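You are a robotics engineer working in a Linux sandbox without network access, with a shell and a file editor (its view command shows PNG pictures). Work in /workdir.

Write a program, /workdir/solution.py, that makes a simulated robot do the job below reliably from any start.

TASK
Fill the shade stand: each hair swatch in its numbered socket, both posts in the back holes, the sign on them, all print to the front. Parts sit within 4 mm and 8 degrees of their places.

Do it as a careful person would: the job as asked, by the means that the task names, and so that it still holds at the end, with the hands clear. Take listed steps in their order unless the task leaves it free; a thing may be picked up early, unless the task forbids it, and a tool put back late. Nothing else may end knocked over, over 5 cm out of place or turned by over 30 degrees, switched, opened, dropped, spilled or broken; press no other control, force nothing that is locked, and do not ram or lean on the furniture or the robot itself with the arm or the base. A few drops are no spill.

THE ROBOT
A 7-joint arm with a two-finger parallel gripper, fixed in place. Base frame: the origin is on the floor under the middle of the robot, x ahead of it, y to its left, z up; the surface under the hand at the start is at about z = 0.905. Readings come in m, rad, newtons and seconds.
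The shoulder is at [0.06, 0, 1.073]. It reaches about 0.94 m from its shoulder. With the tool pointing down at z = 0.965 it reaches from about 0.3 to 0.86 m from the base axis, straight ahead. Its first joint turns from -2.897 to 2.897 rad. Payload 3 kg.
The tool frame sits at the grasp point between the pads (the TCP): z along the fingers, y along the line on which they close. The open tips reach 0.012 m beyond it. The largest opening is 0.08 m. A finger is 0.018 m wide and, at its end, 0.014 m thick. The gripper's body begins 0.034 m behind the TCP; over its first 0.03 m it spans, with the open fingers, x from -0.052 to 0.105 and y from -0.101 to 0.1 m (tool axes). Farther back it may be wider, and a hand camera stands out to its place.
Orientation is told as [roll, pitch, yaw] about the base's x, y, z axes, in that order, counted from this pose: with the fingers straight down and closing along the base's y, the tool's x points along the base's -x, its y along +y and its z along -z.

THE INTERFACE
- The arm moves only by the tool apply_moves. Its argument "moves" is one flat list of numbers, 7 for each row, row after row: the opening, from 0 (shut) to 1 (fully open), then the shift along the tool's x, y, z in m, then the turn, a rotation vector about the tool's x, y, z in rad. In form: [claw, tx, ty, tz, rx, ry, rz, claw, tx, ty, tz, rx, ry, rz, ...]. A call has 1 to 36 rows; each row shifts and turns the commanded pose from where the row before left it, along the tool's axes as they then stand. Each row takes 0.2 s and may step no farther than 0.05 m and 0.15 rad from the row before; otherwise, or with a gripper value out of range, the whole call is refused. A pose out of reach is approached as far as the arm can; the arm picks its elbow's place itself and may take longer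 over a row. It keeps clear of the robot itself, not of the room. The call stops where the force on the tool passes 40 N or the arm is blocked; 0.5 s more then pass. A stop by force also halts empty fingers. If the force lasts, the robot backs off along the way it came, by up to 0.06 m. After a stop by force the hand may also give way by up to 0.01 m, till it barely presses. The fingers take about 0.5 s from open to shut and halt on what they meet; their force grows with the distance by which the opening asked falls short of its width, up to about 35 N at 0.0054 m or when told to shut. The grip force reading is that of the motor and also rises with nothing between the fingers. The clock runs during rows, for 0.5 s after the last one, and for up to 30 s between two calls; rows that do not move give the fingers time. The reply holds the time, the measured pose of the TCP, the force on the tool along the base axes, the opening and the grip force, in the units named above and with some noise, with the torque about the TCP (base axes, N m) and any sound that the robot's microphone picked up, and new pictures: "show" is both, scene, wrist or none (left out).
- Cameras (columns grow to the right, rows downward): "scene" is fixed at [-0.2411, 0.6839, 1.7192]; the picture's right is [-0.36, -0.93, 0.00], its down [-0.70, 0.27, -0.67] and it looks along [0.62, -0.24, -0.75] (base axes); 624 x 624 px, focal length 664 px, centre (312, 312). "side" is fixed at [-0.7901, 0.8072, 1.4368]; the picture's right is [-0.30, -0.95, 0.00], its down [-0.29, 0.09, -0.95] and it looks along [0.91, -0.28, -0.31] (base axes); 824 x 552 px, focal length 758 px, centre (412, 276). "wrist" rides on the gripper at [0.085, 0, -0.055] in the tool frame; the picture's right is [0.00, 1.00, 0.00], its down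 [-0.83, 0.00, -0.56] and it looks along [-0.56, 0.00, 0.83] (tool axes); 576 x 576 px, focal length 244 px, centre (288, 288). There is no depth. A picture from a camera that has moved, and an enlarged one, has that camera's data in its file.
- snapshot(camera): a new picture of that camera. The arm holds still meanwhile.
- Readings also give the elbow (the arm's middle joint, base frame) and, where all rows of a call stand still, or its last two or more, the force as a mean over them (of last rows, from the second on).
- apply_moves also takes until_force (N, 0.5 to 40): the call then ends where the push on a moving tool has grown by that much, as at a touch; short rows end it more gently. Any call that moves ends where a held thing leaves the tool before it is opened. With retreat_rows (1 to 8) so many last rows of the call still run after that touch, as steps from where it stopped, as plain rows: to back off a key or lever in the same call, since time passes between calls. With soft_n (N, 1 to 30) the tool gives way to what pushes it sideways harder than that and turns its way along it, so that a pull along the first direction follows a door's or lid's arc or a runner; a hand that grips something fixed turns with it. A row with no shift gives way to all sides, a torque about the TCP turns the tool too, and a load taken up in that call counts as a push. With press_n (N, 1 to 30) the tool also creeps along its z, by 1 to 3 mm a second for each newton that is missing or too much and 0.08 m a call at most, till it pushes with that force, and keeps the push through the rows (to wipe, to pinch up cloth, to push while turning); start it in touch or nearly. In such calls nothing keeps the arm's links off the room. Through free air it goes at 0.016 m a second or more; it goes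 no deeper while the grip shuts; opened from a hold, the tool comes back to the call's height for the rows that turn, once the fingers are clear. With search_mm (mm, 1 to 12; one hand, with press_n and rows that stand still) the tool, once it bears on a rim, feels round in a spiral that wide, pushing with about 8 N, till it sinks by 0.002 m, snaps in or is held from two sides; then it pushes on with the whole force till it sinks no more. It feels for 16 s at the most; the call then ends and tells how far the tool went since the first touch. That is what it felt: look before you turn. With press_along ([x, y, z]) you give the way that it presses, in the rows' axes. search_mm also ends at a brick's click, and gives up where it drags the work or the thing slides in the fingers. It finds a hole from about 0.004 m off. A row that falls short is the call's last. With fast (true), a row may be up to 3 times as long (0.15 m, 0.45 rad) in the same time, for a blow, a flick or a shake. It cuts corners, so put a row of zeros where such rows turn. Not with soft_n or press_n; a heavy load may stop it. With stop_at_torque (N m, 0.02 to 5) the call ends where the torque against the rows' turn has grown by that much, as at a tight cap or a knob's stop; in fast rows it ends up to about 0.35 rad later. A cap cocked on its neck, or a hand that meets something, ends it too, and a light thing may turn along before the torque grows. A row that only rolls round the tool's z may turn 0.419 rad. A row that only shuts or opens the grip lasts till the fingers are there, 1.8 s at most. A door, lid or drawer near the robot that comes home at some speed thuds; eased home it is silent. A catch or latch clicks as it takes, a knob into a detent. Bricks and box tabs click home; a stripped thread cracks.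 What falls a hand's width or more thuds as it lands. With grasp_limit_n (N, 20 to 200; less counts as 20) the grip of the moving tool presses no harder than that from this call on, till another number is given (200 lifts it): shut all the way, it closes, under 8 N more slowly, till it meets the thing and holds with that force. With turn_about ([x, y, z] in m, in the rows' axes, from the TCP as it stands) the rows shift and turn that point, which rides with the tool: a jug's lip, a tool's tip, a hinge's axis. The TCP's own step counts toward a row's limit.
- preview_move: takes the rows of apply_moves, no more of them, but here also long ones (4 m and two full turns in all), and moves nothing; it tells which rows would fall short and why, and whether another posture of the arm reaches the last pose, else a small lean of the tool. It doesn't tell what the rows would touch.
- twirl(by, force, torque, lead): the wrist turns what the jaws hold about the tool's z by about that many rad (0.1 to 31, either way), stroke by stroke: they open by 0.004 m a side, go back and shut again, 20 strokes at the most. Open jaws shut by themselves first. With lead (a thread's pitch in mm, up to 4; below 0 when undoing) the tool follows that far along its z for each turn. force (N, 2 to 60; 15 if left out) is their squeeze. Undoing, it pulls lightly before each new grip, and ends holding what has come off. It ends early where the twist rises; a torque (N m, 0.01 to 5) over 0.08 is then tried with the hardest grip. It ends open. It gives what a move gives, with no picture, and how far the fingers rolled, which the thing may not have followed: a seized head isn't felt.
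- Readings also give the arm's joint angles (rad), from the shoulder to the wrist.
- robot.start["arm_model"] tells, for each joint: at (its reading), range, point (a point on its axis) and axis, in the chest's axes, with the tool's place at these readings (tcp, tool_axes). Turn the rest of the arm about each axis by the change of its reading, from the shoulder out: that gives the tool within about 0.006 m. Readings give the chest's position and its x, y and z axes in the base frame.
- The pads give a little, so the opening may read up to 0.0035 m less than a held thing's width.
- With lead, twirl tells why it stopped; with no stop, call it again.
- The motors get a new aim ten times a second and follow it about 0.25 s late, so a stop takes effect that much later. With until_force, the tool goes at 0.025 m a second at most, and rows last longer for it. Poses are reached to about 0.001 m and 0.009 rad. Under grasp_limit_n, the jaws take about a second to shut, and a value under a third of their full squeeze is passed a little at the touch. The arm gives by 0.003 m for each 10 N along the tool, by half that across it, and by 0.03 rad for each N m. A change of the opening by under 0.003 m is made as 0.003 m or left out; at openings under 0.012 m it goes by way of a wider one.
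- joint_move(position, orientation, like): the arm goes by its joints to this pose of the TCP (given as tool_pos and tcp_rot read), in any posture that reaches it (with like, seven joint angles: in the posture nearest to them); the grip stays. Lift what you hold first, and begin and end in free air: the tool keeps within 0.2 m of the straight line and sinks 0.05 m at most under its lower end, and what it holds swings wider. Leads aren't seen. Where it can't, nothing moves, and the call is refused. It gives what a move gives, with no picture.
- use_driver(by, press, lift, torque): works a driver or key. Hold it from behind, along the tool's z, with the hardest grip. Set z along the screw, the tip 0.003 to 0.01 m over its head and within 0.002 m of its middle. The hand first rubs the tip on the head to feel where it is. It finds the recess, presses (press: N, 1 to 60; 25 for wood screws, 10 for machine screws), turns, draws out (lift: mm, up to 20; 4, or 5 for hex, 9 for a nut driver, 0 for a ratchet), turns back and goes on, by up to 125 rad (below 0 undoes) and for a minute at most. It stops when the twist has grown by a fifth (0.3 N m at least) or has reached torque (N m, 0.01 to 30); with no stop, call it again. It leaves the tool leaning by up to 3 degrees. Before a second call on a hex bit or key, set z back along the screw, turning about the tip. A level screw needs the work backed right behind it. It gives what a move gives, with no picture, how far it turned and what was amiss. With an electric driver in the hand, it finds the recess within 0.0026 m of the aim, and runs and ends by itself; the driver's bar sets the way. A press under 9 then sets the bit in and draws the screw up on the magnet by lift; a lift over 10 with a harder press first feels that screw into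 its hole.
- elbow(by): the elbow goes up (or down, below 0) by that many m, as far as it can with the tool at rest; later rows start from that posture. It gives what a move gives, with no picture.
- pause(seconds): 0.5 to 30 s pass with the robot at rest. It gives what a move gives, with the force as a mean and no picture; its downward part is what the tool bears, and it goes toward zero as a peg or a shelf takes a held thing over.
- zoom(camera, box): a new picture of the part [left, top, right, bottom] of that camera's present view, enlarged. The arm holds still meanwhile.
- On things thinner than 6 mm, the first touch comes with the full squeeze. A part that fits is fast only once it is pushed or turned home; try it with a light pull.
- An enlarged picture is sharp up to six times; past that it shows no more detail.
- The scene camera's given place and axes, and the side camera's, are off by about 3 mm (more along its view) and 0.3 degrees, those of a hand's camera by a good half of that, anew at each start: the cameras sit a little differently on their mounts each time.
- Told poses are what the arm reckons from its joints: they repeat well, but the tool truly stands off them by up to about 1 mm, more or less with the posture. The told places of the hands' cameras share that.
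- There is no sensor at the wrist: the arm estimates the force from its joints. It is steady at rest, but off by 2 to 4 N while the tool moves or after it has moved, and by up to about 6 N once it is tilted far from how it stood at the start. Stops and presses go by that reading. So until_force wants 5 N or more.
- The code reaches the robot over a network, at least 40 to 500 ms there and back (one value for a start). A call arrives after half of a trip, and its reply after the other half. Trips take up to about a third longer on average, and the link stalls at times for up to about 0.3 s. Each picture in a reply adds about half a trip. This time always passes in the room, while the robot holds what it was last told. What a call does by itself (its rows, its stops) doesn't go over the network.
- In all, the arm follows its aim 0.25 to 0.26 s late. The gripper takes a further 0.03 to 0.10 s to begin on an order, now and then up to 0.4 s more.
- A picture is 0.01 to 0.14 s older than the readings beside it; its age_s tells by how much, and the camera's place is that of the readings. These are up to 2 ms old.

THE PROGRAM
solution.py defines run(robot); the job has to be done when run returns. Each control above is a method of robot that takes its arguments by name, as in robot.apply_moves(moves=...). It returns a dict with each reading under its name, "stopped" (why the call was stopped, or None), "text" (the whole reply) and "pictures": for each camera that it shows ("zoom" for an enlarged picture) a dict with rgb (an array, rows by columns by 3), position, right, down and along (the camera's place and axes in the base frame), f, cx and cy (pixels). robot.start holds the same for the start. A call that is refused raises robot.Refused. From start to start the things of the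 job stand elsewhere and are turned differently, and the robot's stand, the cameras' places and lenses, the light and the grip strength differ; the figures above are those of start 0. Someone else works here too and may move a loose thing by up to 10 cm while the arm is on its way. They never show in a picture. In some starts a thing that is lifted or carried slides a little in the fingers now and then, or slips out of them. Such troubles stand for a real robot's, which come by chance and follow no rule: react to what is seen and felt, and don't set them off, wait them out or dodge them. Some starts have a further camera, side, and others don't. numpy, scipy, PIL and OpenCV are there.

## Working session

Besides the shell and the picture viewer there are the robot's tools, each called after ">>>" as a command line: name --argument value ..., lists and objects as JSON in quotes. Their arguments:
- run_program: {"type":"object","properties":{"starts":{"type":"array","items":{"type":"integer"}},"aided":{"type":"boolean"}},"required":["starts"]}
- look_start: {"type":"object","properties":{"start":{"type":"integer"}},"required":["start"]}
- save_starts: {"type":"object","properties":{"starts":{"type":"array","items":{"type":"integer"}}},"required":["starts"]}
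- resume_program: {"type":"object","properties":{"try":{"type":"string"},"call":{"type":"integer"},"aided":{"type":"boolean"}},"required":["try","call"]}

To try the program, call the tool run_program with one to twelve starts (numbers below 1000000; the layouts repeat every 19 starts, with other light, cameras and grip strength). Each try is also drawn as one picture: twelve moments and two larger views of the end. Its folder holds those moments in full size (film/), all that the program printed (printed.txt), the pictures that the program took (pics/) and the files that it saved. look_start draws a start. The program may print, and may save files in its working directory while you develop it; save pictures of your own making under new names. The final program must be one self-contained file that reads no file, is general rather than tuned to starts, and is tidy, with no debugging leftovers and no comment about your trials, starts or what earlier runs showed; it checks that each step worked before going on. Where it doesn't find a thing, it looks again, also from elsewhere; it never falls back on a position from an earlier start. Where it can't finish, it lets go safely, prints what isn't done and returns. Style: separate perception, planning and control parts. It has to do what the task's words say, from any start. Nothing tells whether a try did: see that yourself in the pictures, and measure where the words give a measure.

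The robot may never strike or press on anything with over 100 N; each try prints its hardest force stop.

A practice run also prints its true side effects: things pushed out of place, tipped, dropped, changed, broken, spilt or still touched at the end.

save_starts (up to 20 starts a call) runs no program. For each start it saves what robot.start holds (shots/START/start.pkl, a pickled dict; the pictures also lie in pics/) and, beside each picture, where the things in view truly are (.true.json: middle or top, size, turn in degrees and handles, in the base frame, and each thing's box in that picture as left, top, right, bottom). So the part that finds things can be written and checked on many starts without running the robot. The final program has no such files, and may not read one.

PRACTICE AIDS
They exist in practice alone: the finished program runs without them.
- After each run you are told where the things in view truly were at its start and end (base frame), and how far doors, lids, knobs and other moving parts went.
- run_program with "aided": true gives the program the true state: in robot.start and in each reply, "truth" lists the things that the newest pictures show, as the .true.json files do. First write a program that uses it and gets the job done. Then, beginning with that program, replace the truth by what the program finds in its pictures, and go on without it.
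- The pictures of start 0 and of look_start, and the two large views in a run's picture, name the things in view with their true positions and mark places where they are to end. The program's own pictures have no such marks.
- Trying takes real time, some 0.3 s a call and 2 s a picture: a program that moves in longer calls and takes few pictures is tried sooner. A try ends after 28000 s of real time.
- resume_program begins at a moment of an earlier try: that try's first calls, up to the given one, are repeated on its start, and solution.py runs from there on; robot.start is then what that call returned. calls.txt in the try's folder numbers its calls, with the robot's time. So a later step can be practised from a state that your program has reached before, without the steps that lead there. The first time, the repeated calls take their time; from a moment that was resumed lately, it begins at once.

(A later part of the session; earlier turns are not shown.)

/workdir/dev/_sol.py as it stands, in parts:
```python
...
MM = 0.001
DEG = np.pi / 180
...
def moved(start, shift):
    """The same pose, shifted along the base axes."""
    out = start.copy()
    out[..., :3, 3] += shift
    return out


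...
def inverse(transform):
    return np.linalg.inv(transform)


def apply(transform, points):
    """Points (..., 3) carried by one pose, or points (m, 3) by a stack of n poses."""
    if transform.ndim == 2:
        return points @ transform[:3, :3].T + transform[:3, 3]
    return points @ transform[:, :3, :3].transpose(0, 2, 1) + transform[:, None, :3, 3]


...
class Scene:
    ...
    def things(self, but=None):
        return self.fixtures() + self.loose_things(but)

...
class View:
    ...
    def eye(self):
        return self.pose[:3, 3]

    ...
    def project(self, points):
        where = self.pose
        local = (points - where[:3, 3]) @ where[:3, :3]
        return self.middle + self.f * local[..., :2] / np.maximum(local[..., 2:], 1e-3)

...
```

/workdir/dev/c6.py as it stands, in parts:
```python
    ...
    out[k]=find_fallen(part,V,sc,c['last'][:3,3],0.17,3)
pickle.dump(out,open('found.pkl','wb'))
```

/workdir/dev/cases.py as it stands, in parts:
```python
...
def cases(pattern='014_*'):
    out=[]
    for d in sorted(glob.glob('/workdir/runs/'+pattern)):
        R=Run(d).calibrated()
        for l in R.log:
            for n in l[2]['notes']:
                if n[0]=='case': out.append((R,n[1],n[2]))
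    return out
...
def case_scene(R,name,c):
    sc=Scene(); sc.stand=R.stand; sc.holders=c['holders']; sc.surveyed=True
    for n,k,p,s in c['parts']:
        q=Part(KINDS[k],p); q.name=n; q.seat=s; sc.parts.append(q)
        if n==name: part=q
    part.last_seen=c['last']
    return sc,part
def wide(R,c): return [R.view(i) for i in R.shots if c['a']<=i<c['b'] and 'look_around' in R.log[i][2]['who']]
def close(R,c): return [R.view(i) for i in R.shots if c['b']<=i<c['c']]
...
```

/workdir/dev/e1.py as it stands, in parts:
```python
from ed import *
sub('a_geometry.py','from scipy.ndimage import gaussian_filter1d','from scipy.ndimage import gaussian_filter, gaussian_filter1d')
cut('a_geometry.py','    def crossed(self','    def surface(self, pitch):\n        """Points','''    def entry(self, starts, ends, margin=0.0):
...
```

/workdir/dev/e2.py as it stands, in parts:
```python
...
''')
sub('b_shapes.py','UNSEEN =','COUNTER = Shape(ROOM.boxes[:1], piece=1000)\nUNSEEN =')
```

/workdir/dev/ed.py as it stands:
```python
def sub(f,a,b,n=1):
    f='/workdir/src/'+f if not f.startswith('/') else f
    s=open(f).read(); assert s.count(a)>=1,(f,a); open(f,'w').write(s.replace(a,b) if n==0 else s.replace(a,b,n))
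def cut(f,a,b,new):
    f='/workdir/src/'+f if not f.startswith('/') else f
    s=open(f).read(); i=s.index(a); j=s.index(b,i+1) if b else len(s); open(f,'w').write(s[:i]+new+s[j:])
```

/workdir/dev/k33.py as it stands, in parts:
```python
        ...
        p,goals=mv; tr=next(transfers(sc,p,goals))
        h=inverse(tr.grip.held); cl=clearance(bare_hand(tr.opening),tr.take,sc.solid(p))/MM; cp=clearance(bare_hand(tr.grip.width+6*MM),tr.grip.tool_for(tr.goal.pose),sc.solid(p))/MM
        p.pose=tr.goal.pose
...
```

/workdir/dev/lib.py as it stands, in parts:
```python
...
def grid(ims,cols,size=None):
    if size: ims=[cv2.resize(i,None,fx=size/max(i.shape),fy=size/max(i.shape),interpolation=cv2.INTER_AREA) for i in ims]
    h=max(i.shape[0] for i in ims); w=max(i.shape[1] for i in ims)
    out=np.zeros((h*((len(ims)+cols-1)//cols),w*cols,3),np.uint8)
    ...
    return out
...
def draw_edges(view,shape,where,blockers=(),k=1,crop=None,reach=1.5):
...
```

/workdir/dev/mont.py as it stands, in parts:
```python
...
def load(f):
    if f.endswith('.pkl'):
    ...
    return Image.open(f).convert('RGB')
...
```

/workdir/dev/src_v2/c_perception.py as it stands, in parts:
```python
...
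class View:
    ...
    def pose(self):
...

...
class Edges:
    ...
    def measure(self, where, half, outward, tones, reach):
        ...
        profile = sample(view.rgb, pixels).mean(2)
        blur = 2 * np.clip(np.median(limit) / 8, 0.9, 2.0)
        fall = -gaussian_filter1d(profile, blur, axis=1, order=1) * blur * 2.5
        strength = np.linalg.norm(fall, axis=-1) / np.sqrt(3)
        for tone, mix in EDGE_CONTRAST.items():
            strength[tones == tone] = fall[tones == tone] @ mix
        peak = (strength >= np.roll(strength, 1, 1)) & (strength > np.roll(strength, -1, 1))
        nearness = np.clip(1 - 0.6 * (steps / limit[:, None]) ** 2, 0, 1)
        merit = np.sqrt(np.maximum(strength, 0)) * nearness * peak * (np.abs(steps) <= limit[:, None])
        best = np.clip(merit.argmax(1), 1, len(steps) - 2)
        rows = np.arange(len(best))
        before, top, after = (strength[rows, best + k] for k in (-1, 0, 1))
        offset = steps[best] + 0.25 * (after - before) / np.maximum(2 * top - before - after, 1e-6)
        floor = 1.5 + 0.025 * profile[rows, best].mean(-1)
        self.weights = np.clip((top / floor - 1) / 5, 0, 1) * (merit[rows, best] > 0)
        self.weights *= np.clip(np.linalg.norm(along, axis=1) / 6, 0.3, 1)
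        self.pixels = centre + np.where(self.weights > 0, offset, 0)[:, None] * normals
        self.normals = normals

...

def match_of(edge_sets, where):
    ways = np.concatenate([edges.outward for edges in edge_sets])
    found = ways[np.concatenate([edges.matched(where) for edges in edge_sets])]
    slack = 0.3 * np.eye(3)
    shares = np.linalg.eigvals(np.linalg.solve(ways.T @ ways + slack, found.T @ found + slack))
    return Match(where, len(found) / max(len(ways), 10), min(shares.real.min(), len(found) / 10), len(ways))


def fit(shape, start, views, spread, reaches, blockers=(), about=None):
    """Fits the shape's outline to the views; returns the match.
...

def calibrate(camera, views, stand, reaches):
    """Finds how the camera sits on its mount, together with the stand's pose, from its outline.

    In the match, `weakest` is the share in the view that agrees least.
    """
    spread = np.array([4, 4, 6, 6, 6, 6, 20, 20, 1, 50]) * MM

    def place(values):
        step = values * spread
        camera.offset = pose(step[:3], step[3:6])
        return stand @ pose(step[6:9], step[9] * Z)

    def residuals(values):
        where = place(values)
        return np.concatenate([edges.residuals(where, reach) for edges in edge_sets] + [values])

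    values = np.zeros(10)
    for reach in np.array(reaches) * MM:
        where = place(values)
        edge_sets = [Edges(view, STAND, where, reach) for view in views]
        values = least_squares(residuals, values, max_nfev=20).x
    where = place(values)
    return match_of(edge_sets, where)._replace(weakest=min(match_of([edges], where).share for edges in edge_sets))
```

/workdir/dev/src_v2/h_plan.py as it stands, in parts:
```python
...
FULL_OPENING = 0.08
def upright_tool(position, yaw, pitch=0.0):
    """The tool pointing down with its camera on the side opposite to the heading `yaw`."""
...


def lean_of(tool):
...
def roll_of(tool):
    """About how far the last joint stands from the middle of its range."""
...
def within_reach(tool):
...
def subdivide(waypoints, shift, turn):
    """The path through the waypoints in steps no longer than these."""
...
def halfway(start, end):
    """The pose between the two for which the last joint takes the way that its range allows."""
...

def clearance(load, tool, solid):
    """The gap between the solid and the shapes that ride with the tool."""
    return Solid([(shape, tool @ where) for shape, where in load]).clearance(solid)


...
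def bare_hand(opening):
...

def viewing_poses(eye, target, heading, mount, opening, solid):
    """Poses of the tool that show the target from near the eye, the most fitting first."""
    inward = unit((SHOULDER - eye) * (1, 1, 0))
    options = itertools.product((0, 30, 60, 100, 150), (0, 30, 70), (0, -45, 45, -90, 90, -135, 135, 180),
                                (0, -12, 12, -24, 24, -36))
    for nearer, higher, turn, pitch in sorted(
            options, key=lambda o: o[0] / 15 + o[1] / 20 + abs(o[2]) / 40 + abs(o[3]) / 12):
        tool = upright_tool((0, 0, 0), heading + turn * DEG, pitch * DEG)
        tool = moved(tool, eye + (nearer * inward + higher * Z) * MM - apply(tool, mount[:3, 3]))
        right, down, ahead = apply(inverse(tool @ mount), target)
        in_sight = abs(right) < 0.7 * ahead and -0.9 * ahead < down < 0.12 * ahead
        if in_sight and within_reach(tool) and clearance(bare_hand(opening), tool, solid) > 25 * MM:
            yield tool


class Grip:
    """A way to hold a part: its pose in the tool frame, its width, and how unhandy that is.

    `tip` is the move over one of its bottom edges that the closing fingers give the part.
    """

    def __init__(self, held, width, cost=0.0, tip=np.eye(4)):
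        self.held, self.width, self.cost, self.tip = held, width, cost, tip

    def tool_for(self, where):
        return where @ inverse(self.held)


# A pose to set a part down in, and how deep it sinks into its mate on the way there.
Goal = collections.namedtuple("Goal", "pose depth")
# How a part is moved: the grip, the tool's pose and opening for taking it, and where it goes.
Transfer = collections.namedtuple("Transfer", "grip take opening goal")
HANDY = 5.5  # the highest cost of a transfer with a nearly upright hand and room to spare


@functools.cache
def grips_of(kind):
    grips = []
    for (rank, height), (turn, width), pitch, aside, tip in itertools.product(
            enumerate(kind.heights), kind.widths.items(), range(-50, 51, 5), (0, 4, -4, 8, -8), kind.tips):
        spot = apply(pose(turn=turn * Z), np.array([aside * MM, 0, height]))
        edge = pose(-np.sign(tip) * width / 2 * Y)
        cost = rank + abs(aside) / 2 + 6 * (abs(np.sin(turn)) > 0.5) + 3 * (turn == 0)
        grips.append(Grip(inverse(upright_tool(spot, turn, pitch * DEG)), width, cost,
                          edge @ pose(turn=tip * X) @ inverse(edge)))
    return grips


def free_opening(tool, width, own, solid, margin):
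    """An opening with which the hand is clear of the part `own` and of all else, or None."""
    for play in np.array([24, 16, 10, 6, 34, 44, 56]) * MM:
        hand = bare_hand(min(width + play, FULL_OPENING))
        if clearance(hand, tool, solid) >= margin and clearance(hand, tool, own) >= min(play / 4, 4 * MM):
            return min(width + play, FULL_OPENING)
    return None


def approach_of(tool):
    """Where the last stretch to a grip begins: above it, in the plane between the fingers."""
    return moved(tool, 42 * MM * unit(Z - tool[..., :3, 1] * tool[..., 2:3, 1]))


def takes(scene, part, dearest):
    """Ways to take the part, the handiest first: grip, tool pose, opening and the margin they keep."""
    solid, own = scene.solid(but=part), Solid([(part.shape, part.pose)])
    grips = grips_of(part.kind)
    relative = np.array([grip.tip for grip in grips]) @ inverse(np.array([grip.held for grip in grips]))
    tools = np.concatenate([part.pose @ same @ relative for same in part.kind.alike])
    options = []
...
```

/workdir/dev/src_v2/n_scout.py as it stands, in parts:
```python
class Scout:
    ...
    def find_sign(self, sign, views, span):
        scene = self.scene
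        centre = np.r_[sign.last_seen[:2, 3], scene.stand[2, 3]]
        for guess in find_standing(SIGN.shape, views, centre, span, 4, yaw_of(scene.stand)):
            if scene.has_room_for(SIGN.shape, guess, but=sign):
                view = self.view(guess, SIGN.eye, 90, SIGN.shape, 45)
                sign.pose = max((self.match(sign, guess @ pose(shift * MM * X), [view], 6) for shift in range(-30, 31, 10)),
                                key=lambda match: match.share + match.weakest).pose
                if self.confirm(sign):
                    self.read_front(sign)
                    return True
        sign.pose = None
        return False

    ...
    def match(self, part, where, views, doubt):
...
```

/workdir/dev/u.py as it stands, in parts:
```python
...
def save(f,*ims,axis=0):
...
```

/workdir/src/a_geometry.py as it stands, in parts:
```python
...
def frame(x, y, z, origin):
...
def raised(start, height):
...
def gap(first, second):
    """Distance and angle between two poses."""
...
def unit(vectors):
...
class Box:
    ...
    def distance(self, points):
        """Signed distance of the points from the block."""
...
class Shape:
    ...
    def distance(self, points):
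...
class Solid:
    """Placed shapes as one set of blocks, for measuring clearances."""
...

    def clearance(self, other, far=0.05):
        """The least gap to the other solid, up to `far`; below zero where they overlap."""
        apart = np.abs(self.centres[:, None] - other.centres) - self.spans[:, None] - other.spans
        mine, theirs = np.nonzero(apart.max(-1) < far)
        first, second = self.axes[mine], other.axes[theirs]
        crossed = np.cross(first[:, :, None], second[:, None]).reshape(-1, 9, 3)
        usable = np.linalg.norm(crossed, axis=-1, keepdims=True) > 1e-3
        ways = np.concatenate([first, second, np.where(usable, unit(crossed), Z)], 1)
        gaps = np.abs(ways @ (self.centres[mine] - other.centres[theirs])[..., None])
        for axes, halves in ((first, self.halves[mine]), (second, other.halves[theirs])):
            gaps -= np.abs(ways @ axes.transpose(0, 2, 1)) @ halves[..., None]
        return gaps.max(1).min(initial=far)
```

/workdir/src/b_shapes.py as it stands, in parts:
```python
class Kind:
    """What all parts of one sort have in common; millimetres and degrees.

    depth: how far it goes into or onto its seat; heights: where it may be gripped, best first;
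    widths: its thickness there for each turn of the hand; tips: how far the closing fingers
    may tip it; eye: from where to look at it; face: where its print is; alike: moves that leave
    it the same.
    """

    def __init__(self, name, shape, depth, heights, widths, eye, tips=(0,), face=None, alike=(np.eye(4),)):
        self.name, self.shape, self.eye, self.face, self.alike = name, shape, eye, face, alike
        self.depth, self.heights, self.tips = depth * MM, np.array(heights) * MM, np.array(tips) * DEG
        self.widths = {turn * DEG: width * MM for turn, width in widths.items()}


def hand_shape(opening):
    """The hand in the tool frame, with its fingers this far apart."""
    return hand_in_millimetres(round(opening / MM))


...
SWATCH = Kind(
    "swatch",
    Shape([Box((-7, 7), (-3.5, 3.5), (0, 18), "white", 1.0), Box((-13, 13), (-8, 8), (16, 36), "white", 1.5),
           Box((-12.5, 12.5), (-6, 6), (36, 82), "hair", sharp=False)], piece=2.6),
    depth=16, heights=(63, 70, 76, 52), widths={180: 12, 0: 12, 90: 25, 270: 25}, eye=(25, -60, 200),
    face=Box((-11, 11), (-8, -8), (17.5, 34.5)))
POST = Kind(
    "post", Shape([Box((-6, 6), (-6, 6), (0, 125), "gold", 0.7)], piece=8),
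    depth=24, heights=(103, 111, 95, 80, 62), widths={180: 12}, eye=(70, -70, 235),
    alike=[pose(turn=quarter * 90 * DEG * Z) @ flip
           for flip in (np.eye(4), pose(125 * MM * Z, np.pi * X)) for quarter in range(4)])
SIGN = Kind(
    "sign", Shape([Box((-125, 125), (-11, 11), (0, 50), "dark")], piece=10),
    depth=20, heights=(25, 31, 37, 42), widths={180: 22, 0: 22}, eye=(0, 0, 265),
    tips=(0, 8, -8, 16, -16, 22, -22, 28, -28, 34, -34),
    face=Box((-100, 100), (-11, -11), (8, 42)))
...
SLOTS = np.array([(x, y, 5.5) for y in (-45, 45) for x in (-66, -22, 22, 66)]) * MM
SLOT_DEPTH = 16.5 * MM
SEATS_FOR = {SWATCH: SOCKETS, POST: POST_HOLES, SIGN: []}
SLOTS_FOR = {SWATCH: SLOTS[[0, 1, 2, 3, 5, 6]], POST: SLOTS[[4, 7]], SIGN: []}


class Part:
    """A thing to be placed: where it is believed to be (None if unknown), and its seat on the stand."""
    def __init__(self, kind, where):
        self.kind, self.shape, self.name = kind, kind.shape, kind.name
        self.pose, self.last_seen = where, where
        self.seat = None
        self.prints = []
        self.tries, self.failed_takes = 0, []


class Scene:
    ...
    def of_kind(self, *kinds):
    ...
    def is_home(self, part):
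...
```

View /workdir/v/a.png

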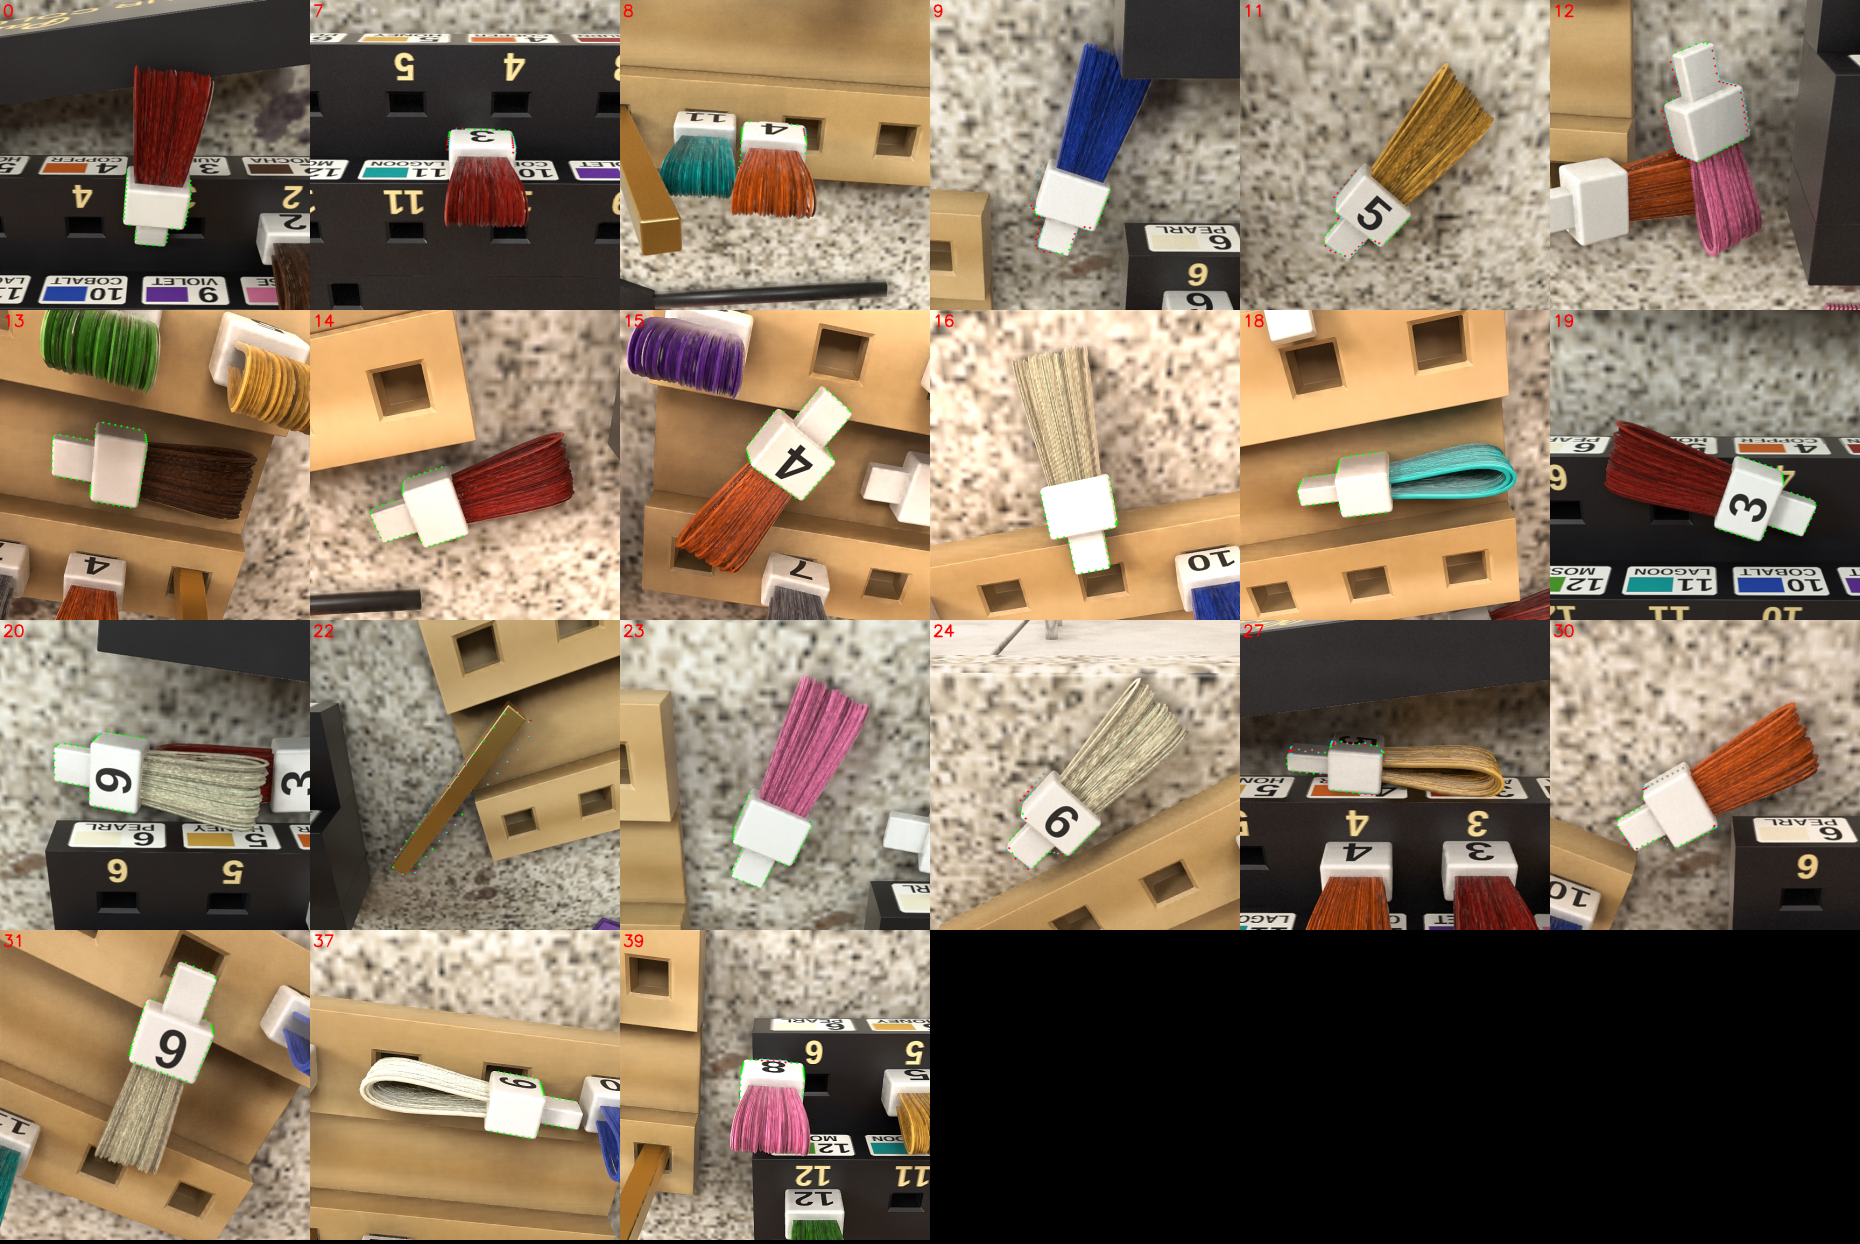

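```bash
cd /workdir/dev && cat > e3.py <<'EOF'
from ed import *
sub('c_perception.py','def calibrate(','''def fit_freely(shape, guesses, views, blockers):
    """The best match near any of the rough guesses, with fresh starts around the best so far."""
    random, core = np.random.default_rng(0), pose(shape.boxes[len(shape.boxes) // 2].centre)

    def attempt(start, reaches):
        return fit(shape, start, views, (4, 4, 4, 6, 6, 12), reaches, blockers, about=start @ core)

    best = max((attempt(guess, (5, 3, 2, 1)) for guess in guesses), key=merit)
    for _ in range(30):
        if best.weakest < 0.8:
            step = pose(random.normal(size=3) * 1.8 * MM, random.normal(size=3) * (3, 3, 12) * DEG)
            best = max(best, attempt(best.pose @ core @ step @ inverse(core), (2.5, 1.5, 1)), key=merit)
    return best


def calibrate(''')
sub('c_perception.py','def match_of(','''def merit(match):
    return match.share + match.weakest


def match_of(''')
sub('c_perception.py','merit = np.sqrt','rank = np.sqrt'); sub('c_perception.py','merit.argmax','rank.argmax'); sub('c_perception.py','(merit[rows','(rank[rows')
sub('n_scout.py','key=lambda match: match.share + match.weakest','key=merit')
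EOF
python e3.py; cat > c7.py <<'EOF'
from cases import *
C=cases(); ims=[]; found=pickle.load(open('found.pkl','rb')); res={}
for k,F in found.items():
    R,name,c=C[k]; sc,part=case_scene(R,name,c); V=wide(R,c); W=close(R,c); at=np.array(c['truth']['centre']); t0=time.time(); o=[]
    m=fit_freely(part.shape,[p for p,s in F],W,sc.things(part)); res[k]=m.pose
    o.append(f"e{np.linalg.norm(apply(m.pose,part.shape.centre)-at)/MM:.1f} t{np.arccos(m.pose[2,2])/DEG:.0f} roll{np.arcsin(abs(m.pose[2,0]))/DEG:.0f} sh{m.share:.2f}/{m.weakest:.2f}")
    im=draw_edges(W[0],part.shape,m.pose,sc.things(part)); cv2.putText(im,f'{k}',(5,30),0,1,(255,0,0),2); ims.append(im)
    print(k,name,c['truth']['tilt'],round(time.time()-t0,1),' | '.join(o),flush=True)
save("a.png",grid(ims,6,310)); pickle.dump(res,open('fitted.pkl','wb'))
EOF
python c7.py
```

```text
0 swatch 3 73 1.1 e1.4 t72 roll1 sh0.96/0.91
7 swatch 3 0 9.3 e0.5 t2 roll2 sh0.67/0.55
8 swatch 4 0 9.0 e0.4 t2 roll1 sh0.69/0.58
9 swatch 10 94 8.9 e2.2 t94 roll21 sh0.54/0.46
11 swatch 5 94 7.9 e1.5 t94 roll0 sh0.77/0.64
12 swatch 8 94 7.4 e2.6 t94 roll20 sh0.49/0.38
13 swatch 2 94 9.6 e1.2 t94 roll0 sh0.82/0.61
14 swatch 3 94 1.0 e0.4 t94 roll2 sh0.89/0.83
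15 swatch 4 87 8.0 e0.9 t88 roll10 sh0.86/0.63
16 swatch 6 109 0.9 e0.6 t109 roll1 sh0.86/0.84
18 swatch 11 90 0.8 e0.4 t90 roll90 sh0.96/0.89
19 swatch 3 94 1.0 e0.7 t94 roll1 sh0.91/0.88
20 swatch 6 79 1.0 e1.1 t78 roll0 sh0.87/0.82
22 left post 94 0.5 e0.6 t86 roll2 sh0.94/0.85
23 swatch 8 94 0.9 e0.5 t94 roll0 sh0.91/0.88
24 swatch 6 94 9.1 e0.9 t94 roll0 sh0.76/0.57
27 swatch 5 90 1.1 e1.0 t91 roll89 sh0.88/0.82
30 swatch 4 94 1.1 e1.1 t94 roll0 sh0.92/0.90
31 swatch 6 93 1.0 e0.6 t93 roll1 sh0.97/0.95
37 swatch 6 92 1.0 e0.9 t92 roll87 sh0.99/0.93
39 swatch 8 0 7.6 e1.0 t1 roll1 sh0.86/0.74
```

```bash
cd /workdir/dev && cat > c8.py <<'EOF'
from cases import *
C=cases(); ims=[]; res=pickle.load(open('fitted.pkl','rb'))
for k in (9,12,11):
    R,name,c=C[k]; sc,part=case_scene(R,name,c); W=close(R,c); at=np.array(c['truth']['centre']); p=res[k]
    p=p@pose(turn=-np.arctan(p[2,0]/p[2,1])*Z); p=moved(p,at-apply(p,part.shape.centre)); core=pose((0,0,0.026))
    m=fit(part.shape,p,W,(4,4,4,6,6,1),(2,1.5,1),sc.things(part),about=p@core)
    print(k,f"e{np.linalg.norm(apply(m.pose,part.shape.centre)-at)/MM:.1f} t{np.arccos(m.pose[2,2])/DEG:.0f} roll{np.arcsin(abs(m.pose[2,0]))/DEG:.0f} sh{m.share:.2f}/{m.weakest:.2f}")
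    for w in W:
        q=w.project(apply(m.pose,np.array([0,0,0.02]))).astype(int); a=np.clip(q-170,0,576-340)
        ims.append(draw_edges(w,part.shape,m.pose,sc.things(part))[a[1]:a[1]+340,a[0]:a[0]+340])
save("a.png",grid(ims,4))
EOF
python c8.py
```

```text
9 e1.5 t94 roll0 sh0.45/0.42
12 e2.2 t95 roll2 sh0.47/0.41
11 e1.6 t94 roll0 sh0.73/0.62
```

View /workdir/v/a.png

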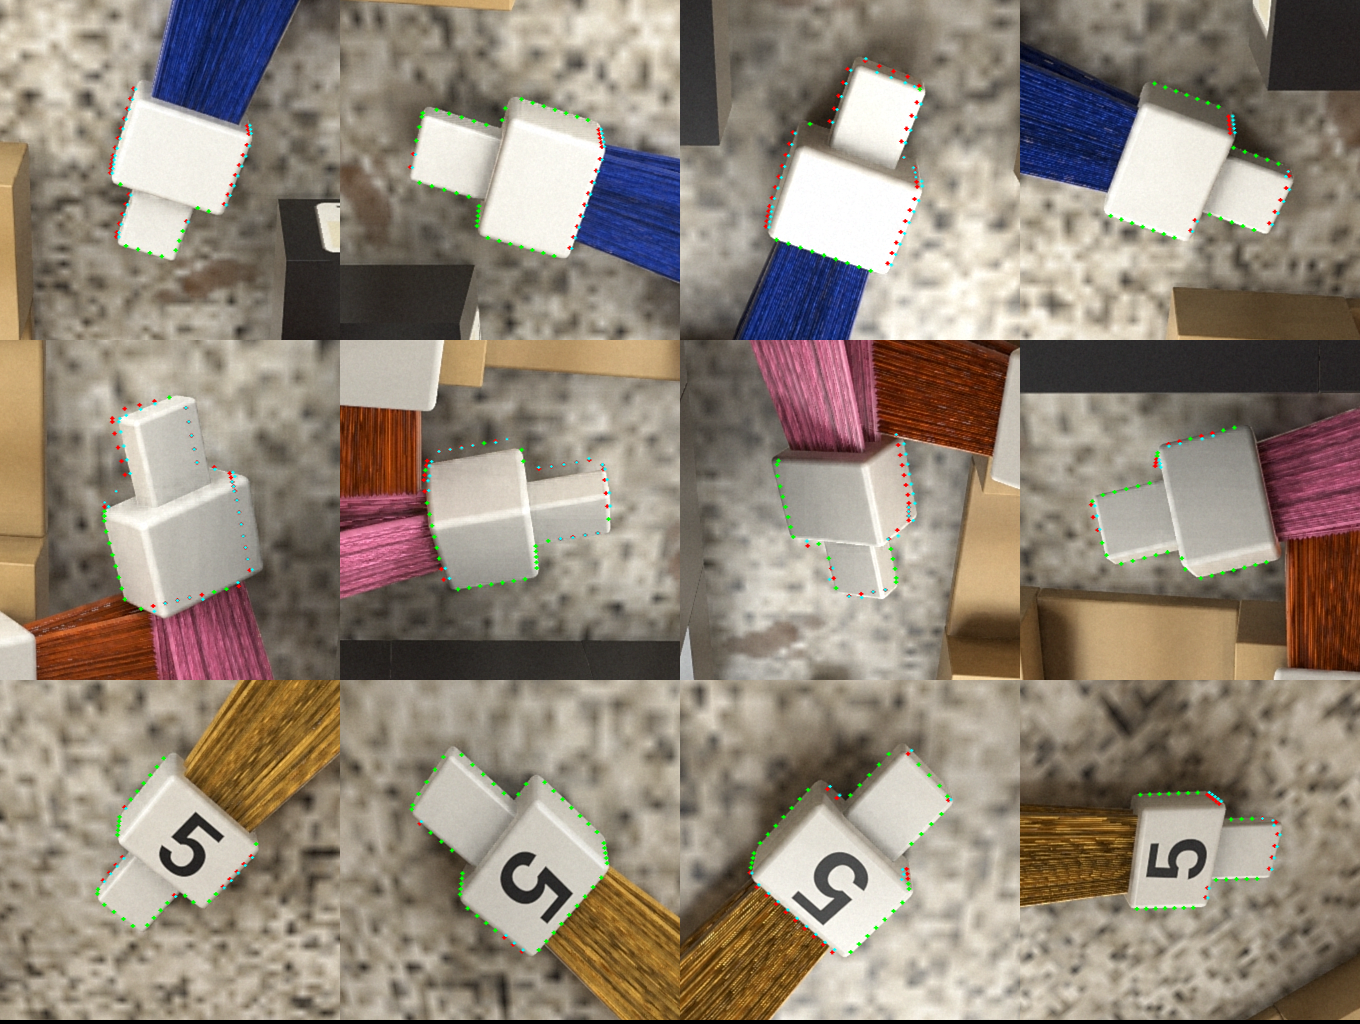

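```bash
cd /workdir/dev && python k33.py > k33_old.txt 2>&1; cat k33_old.txt; cat > e4.py <<'EOF'
from ed import *
cut('a_geometry.py','    def clearance(self, other',None,'''    def clearance(self, other, moves=np.eye(4), far=0.03):
        """The least gap to the other solid, up to `far` and below zero where they overlap.

        This solid is first carried by the pose `moves`; a stack of poses gives one gap for each.
        """
        stack = moves.reshape(-1, 4, 4)
        centres, axes = apply(stack, self.centres), self.axes @ stack[:, None, :3, :3].swapaxes(2, 3)
        spans = (np.abs(axes) * self.halves[..., None]).sum(2)
        close = np.all([np.abs(centres[..., k, None] - other.centres[:, k]) - spans[..., k, None]
                        - other.spans[:, k] < far for k in range(3)], 0)
        move, mine, theirs = np.nonzero(close)
        first, second = axes[move, mine], other.axes[theirs]
        crossed = np.cross(first[:, :, None], second[:, None]).reshape(-1, 9, 3)
        usable = np.linalg.norm(crossed, axis=-1, keepdims=True) > 1e-3
        ways = np.concatenate([first, second, np.where(usable, unit(crossed), Z)], 1)
        gaps = np.abs(ways @ (centres[move, mine] - other.centres[theirs])[..., None])
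        for own, halves in ((first, self.halves[mine]), (second, other.halves[theirs])):
            gaps -= np.abs(ways @ own.swapaxes(1, 2)) @ halves[..., None]
        least = np.full(len(stack), far)
        np.minimum.at(least, move, gaps.max(1)[:, 0])
        return least.reshape(moves.shape[:-2])


''')
cut('h_plan.py','def clearance(load','def viewing_poses','''def hand_gap(opening, tools, solid):
    """The gap between the solid and the empty hand, for one pose of the tool or a stack of them."""
    return Solid([(hand_shape(opening), np.eye(4))]).clearance(solid, tools)


def route(start, goal, opening, solid, margin, floor=0.0, cargo=()):
    """The lowest way up, across and down that keeps the margin; None if there is none in reach.

    `cargo` lists shapes that ride with the tool, with their poses in its frame.
    """
    load = Solid([(hand_shape(opening), np.eye(4)), *cargo])
    for height in max(min(start[2, 3], goal[2, 3]), floor) + np.arange(0, 0.3, 0.008):
        up, over = (raised(end, max(height - end[2, 3], 0)) for end in (start, goal))
        if not all(within_reach(end) for end in (up, over) if end[2, 3] > start[2, 3] + MM):
            return None
        if load.clearance(solid, np.array([up, over])).min() >= margin:
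            across = [up, halfway(up, over), over]
            if load.clearance(solid, np.array(subdivide(across, 15 * MM, 0.1))).min() >= margin:
                ends = subdivide([start, up], 15 * MM, 0.1)[1:] + subdivide([over, goal], 15 * MM, 0.1)
                least = min(0.5 * MM, hand_gap(opening, start, solid))
                return across + [goal] if hand_gap(opening, np.array(ends), solid).min() >= least else None
    return None


''')
sub('h_plan.py','clearance(bare_hand(opening), tool, solid) > 25','hand_gap(opening, tool, solid) > 25')
cut('h_plan.py','# A pose to set a part down',None,'''# A pose to set a part down in, and how deep it sinks into its mate on the way there.
Goal = collections.namedtuple("Goal", "pose depth")
# How a part is moved: the grip, the opening for taking it, the tool's way from there, and the goal.
Transfer = collections.namedtuple("Transfer", "grip opening take way goal")
HANDY = 5.5  # the highest cost of a transfer with a nearly upright hand and room to spare
PLAYS = np.array([24, 16, 10, 6, 34, 44, 56]) * MM  # how much wider than a part the fingers open
MARGINS, MARGIN_COSTS = np.array([1, 3, 7]) * MM, np.array([np.inf, 6, 2.5, 0])


@functools.cache
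def grips_of(kind, steepest):
    """All grips that lean up to that many degrees from the part's upright, with their costs and takes."""
    grips, costs, takes = [], [], []
    for (rank, height), turn, pitch, aside, tip in itertools.product(
            enumerate(kind.heights), kind.turns, np.arange(-steepest, steepest + 1, 5) * DEG,
            (0, 4, -4, 8, -8, 11, -11), kind.tips):
        if abs(aside) <= 10.5 * abs(np.sin(pitch)) + 9 * abs(np.cos(pitch)) - 1:  # the pads cover its middle
            sideways = abs(np.sin(turn)) > 0.5
            width = kind.width_at(height, X if sideways else Y)
            tool = upright_tool(apply(pose(turn=turn * Z), np.array([aside * MM, 0, height])), turn, pitch)
            edge = pose(-np.sign(tip) * width / 2 * Y)  # the closing fingers tip the part over this edge
            grips.append(Grip(inverse(tool), width))
            costs.append(rank + abs(aside) / 2 + 6 * sideways + 3 * (turn == 0))
            takes.append(edge @ pose(turn=tip * X) @ inverse(edge) @ tool)
    return grips, np.array(costs), np.array(takes)


def margin_cost(gaps):
    return MARGIN_COSTS[np.searchsorted(MARGINS, gaps, side="right")]


def approach_of(tool):
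    """Where the last stretch to a grip begins: above it, in the plane between the fingers."""
    return moved(tool, 42 * MM * unit(Z - tool[..., :3, 1] * tool[..., 2:3, 1]))


def best_openings(tools, width, own, solid):
    """For each pose of the tool: the opening that is clearest of the part `own` and all else, and its cost."""
    openings, costs = np.full(len(tools), width + PLAYS.min()), np.full(len(tools), np.inf)
    for play in PLAYS:
        opening, left = min(width + play, FULL_OPENING), np.nonzero(costs > 0)[0]
        left = left[hand_gap(opening, tools[left], own) >= min(play / 4, 4 * MM)]
        left = left[margin_cost(hand_gap(opening, tools[left], solid)) < costs[left]]
        cost = margin_cost(np.minimum(*(hand_gap(opening, end, solid) for end in (tools[left], approach_of(tools[left])))))
        openings[left[cost < costs[left]]] = opening
        costs[left] = np.minimum(cost, costs[left])
    return openings, costs


def carrying_route(part, grip, start, goal, solid):
    """The way from the tool pose `start` to the goal, or None if the part cannot be put there."""
    put = grip.tool_for(goal.pose)
    if not within_reach(put) or hand_gap(grip.width + 6 * MM, put, solid) < 0.5 * MM:
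        return None
    for sag in (25 * MM, 5 * MM):  # room for the part to slide down in the fingers
        cargo = [(part.shape, grip.held), (part.shape, inverse(put) @ raised(goal.pose, -sag))]
        way = route(start, put, grip.width, solid, 10 * MM, cargo=cargo)
        if way:
            return way
    return None


def transfers(scene, part, goals, dearest=np.inf):
    """Ways to take the part and bring it to one of the goals, the handiest first."""
    solid, own = scene.solid(but=part), Solid([(part.shape, part.pose)])
    grips, costs, takes = grips_of(part.kind, 50 if part.is_upright else 130)
    takes = np.concatenate([part.pose @ same @ takes for same in part.kind.alike])
    grips, costs = grips * len(part.kind.alike), np.tile(costs, len(part.kind.alike))
    costs = costs + lean_of(takes) / (10 * DEG) + abs(roll_of(takes)) / (90 * DEG)
    for failed in part.failed_takes:
        costs += 3 * (np.abs(apply(takes, 0.04 * np.eye(3)) - apply(failed, 0.04 * np.eye(3))).max((1, 2)) < 10 * MM)
    usable = within_reach(takes) & within_reach(raised(approach_of(takes), 10 * MM)) & (costs < dearest)
    helds, widths = np.array([grip.held for grip in grips]), np.array([grip.width for grip in grips])
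    options = []
    for width in np.unique(widths[usable]) if goals else ():
        chosen = np.nonzero(usable & (widths == width))[0]
        openings, taking = best_openings(takes[chosen], width, own, solid)
        chosen, openings, taking = (values[np.isfinite(taking)] for values in (chosen, openings, taking))
        for rank, goal in enumerate(goals):
            puts = goal.pose @ inverse(helds[chosen])
            fits = np.nonzero(within_reach(puts))[0]
            total = costs[chosen[fits]] + np.maximum(taking[fits], margin_cost(hand_gap(width + 6 * MM, puts[fits], solid)))
            total += 1.5 * np.maximum(lean_of(puts[fits]) - lean_of(takes[chosen[fits]]), 0) / (10 * DEG) + rank / 50
            options += [option for option in zip(total, chosen[fits], openings[fits], [rank] * len(fits)) if option[0] < dearest]
    for _, index, opening, rank in sorted(options)[:150]:
        way = carrying_route(part, grips[index], takes[index], goals[rank], solid)
        if way:
            yield Transfer(grips[index], opening, takes[index], way, goals[rank])


def free_goals(scene, part, goals):
    """The goals that no other part is in the way of; the sign is meant to meet the posts."""
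    others = [(other.shape, other.pose) for other in scene.parts if other is not part
              and other.pose is not None and (part.kind, other.kind, scene.is_home(other)) != (SIGN, POST, True)]
    return [goal for goal in goals if not others or Solid([(part.shape, goal.pose)]).clearance(Solid(others)) > MM]


def home_goals(scene, part):
    return free_goals(scene, part, [Goal(scene.stand @ pose(part.seat), part.kind.depth)] * part.is_upright)


def slot_goals(scene, part):
    """The empty slots of the holders, the nearest first; the sign can stand on their ridges."""
    goals = [Goal(holder @ pose(slot, turn * Z), 0 if part.kind is SIGN else SLOT_DEPTH)
             for holder in scene.holders for slot in SLOTS_FOR[part.kind] for turn in (0, np.pi)]
    return free_goals(scene, part, sorted(goals, key=lambda goal: gap(goal.pose, part.last_seen)[0]))


def spare_goals(scene, part):
    """Empty slots of the holders, then empty seats of the stand, where the part can wait."""
    seats = [Goal(scene.stand @ pose(seat, turn * Z), part.kind.depth)
             for seat in SEATS_FOR[part.kind] for turn in (0, np.pi)]
    return slot_goals(scene, part) + free_goals(scene, part, seats)


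def lying_goals(scene, part):
    """Poses on top of a holder, along a ridge or across both, from which a lying part can be stood up."""
    goals, here = [], part.pose
    for holder, (x, y, yaw), roll in itertools.product(scene.holders, RESTS, (0, 90)):
        lying = pose((x * MM, y * MM, 0), yaw * DEG * Z) @ pose(turn=np.pi / 2 * X) @ pose(turn=roll * DEG * Z)
        lying = lying @ pose(-part.shape.centre - part.kind.rest_shift * Z)
        goals.append(Goal(holder @ raised(lying, RIDGE_Z - apply(lying, part.shape.corners)[:, 2].min()), 0))
    useful = []
    for goal in free_goals(scene, part, goals):
        if can_move(scene, part, [goal]) and len(useful) < 3:
            with part.imagined_at(goal.pose):
                useful += [goal] * can_move(scene, part, slot_goals(scene, part))
    return useful


def can_move(scene, part, goals, dearest=np.inf):
    return next(transfers(scene, part, goals, dearest), None) is not None


def elsewhere(part, goals):
    return [goal for goal in goals if gap(goal.pose, part.pose)[0] > 20 * MM or not part.is_upright]


def clearing_move(scene, part):
    """A post and a slot to move it to, after which the part is handy to take; or None."""
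    for post in scene.of_kind(POST):
        if post is part or post.tries > 2 or post.pose is None or scene.is_home(post) or gap(post.pose, part.pose)[0] > 0.15:
            continue
        for goal in elsewhere(post, slot_goals(scene, post)):
            with post.imagined_at(goal.pose):
                helps = can_move(scene, part, home_goals(scene, part), HANDY)
            if helps and can_move(scene, post, [goal]):
                return post, [goal]
    return None


def next_move(scene, parts):
    """Which part to move next, and its goals, so that all these parts get home; None if none can."""
    fallen = [part for part in parts if not part.is_upright]

    def waits(part):  # it would be in the hand's way to the socket before it, or to a fallen part
        before = [other for other in parts if other.kind is part.kind is SWATCH
                  and other.seat[0] == part.seat[0] and other.seat[1] < part.seat[1]]
        return bool(before) or any(other.shape.distance(apply(inverse(other.pose) @ scene.stand, part.seat)) < 70 * MM
                                   for other in fallen)

    def first_move(group, goals_of, dearest=np.inf):
        for part in group:
            goals = goals_of(scene, part)
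            if can_move(scene, part, goals if goals_of is home_goals else elsewhere(part, goals), dearest):
                yield part, goals if goals_of is home_goals else elsewhere(part, goals)

    def moves():
        yield from first_move(fallen, spare_goals)
        standing = [part for part in parts if part.is_upright]
        for group in ([part for part in standing if not waits(part)], [part for part in standing if waits(part)]):
            yield from first_move(group, home_goals, HANDY)
            yield from filter(None, (clearing_move(scene, part) for part in group))
            yield from first_move(group, home_goals)
            yield from first_move(fallen, lying_goals)
            yield from first_move(group, spare_goals)

    return next(moves(), None)


''')
cut('h_plan.py','class Grip:','# A pose to set a part down','''class Grip:
    """A way to hold a part: its pose in the tool frame, and its width between the fingers."""

    def __init__(self, held, width):
        self.held, self.width = held, width

    def tool_for(self, where):
        return where @ inverse(self.held)


''')
cut('b_shapes.py','class Kind:','def hand_shape','''class Kind:
    """What all parts of one sort have in common; millimetres and degrees.

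    depth: how far it goes into or onto its seat; heights: where it may be gripped, best first;
    turns: the hand's headings for that; tips: how far the closing fingers may tip it; eye: from
    where to look at it; face: where its print is; alike: moves that leave it the same.
    """

    def __init__(self, name, shape, depth, heights, turns, eye, tips=(0,), face=None, alike=(np.eye(4),), rest_shift=0):
        self.name, self.shape, self.eye, self.face, self.alike = name, shape, eye, face, alike
        self.depth, self.heights = depth * MM, np.array(heights) * MM
        self.turns, self.tips = np.array(turns) * DEG, np.array(tips) * DEG
        self.rest_shift = rest_shift * MM

    def width_at(self, height, across):
        return max(2 * box.half @ across for box in self.shape.boxes if box.low[2] <= height <= box.high[2])


''')
sub('b_shapes.py','heights=(63, 70, 76, 52), widths={180: 12, 0: 12, 90: 25, 270: 25}','heights=(63, 70, 76, 52, 26), turns=(180, 0, 90, 270), rest_shift=8')
sub('b_shapes.py','widths={180: 12}','turns=(180,)')
sub('b_shapes.py','widths={180: 22, 0: 22}','turns=(180, 0)')
sub('b_shapes.py','POST: SLOTS[[4, 7]], SIGN: []}','''POST: SLOTS[[4, 7]],
             SIGN: [(0, y * MM, RIDGE_Z) for y in (-45, 45)]}
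# Where a part can lie on a holder: the place of its middle (mm) and its heading.
RESTS = [(0, 0, yaw) for yaw in (0, 180)] + [(0, y, yaw) for y in (-45, 45) for yaw in (90, 270)]''')
sub('b_shapes.py','SLOT_DEPTH = 16.5 * MM','SLOT_DEPTH, RIDGE_Z = 16.5 * MM, 22 * MM')
sub('b_shapes.py','''        self.tries, self.failed_takes = 0, []
''','''        self.colours = None
        self.tries, self.failed_takes = 0, []

    @property
    def is_upright(self):
        return any((self.pose @ same)[2, 2] > np.cos(12 * DEG) for same in self.kind.alike)

    @contextlib.contextmanager
    def imagined_at(self, where):
        here, self.pose = self.pose, where
        try:
            yield
        finally:
            self.pose = here
''')
sub('/workdir/dev/k33.py','''h=inverse(tr.grip.held); cl=clearance(bare_hand(tr.opening),tr.take,sc.solid(p))/MM; cp=clearance(bare_hand(tr.grip.width+6*MM),tr.grip.tool_for(tr.goal.pose),sc.solid(p))/MM''','''cl=hand_gap(tr.opening,tr.take,sc.solid(p))/MM; cp=hand_gap(tr.grip.width+6*MM,tr.grip.tool_for(tr.goal.pose),sc.solid(p))/MM''')
EOF
python e4.py; python k33.py
```

```text
9_start1 6.7 blac brow red oran crea grey purp blue gree post* gold teal post* pink post post sign(22°,10/41) True
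_start14 11.3 blac brow red oran(20°,10/11) crea grey purp blue gree post*(25°,38/13) gold(5°,35/6) teal post* pink post post sign(22°,10/41) True
9_start7 4.6 blac brow red oran crea grey purp blue gree post* gold teal post* pink post post sign(16°,10/35) True
9_start8 10.0 blac brow red oran crea grey purp blue gree post* gold teal post*(15°,39/7) pink post post(15°,50/9) sign True
0_start0 12.9 blac brow red oran(20°,10/11) crea grey purp blue gree post* gold teal post* pink post post sign(22°,12/41) True
_start10 6.2 blac brow red oran(20°,10/11) crea grey purp blue gree post* gold teal post* pink post post(15°,50/9) sign(22°,11/41) True
_start11 5.1 blac brow red oran crea grey purp blue gree post* gold teal post* pink post post sign(16°,8/41) True
_start12 6.0 blac brow red oran crea grey purp blue gree post* gold teal post* pink post post sign(22°,12/41) True
_start13 4.5 blac brow red oran crea grey purp blue gree post* gold teal post* pink post post sign True
0_start2 4.8 blac brow red oran crea grey purp blue gree post* gold teal post* pink post post sign(17°,7/35) True
0_start3 4.5 blac brow red oran crea grey purp blue gree post* gold teal post* pink post post sign(16°,11/29) True
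0_start4 5.2 blac brow red oran crea grey purp blue gree post* gold teal post* pink post post sign(22°,8/35) True
0_start5 5.9 blac brow red oran crea grey purp blue gree post* gold teal post* pink post post sign(22°,12/41) True
0_start9 20.1 blac brow red oran crea grey purp blue gree post* gold teal post*(20°,36/7) pink post post(25°,50/8) sign(16°,11/35) True
9_start1 13.9 blac brow red oran crea grey purp blue gree post* gold teal post* pink post post sign(22°,10/30) True
_start14 11.9 blac brow red oran(20°,10/11) crea grey purp blue gree post*(25°,30/13) gold(5°,30/6) teal post* pink post post sign(22°,10/30) True
9_start7 12.6 blac brow red oran crea grey purp blue gree post* gold teal post* pink post post sign(16°,10/30) True
9_start8 11.9 blac brow red oran crea grey purp blue gree post* gold teal post* pink post post sign True
0_start0 12.1 blac brow red oran(20°,10/11) crea grey purp blue gree post* gold teal post* pink post post sign(22°,12/30) True
_start10 11.1 blac brow red oran(20°,10/11) crea grey purp blue gree post* gold teal post* pink post post sign(22°,11/30) True
_start11 13.8 blac brow red oran crea grey purp blue gree post* gold teal post* pink post post sign(16°,8/30) True
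_start12 11.6 blac brow red oran crea grey purp blue gree post*(20°,30/30) gold teal post* pink post post sign(22°,12/30) True
_start13 11.0 blac brow red oran crea grey purp blue gree post* gold teal post* pink post post sign True
0_start2 11.2 blac brow red oran crea grey purp blue gree post* gold teal post* pink post post sign(17°,7/30) True
0_start3 11.3 blac brow red oran crea grey purp blue gree post*(25°,30/28) gold teal post* pink post post sign(16°,11/29) True
0_start4 12.2 blac brow red oran crea grey purp blue gree post* gold teal post* pink post post sign(22°,8/30) True
0_start5 11.7 blac brow red oran crea grey purp blue gree post* gold teal post* pink post post sign(22°,12/30) True
0_start9 11.6 blac brow red oran crea grey purp blue gree post* gold teal post* pink post post sign(16°,11/30) True
```

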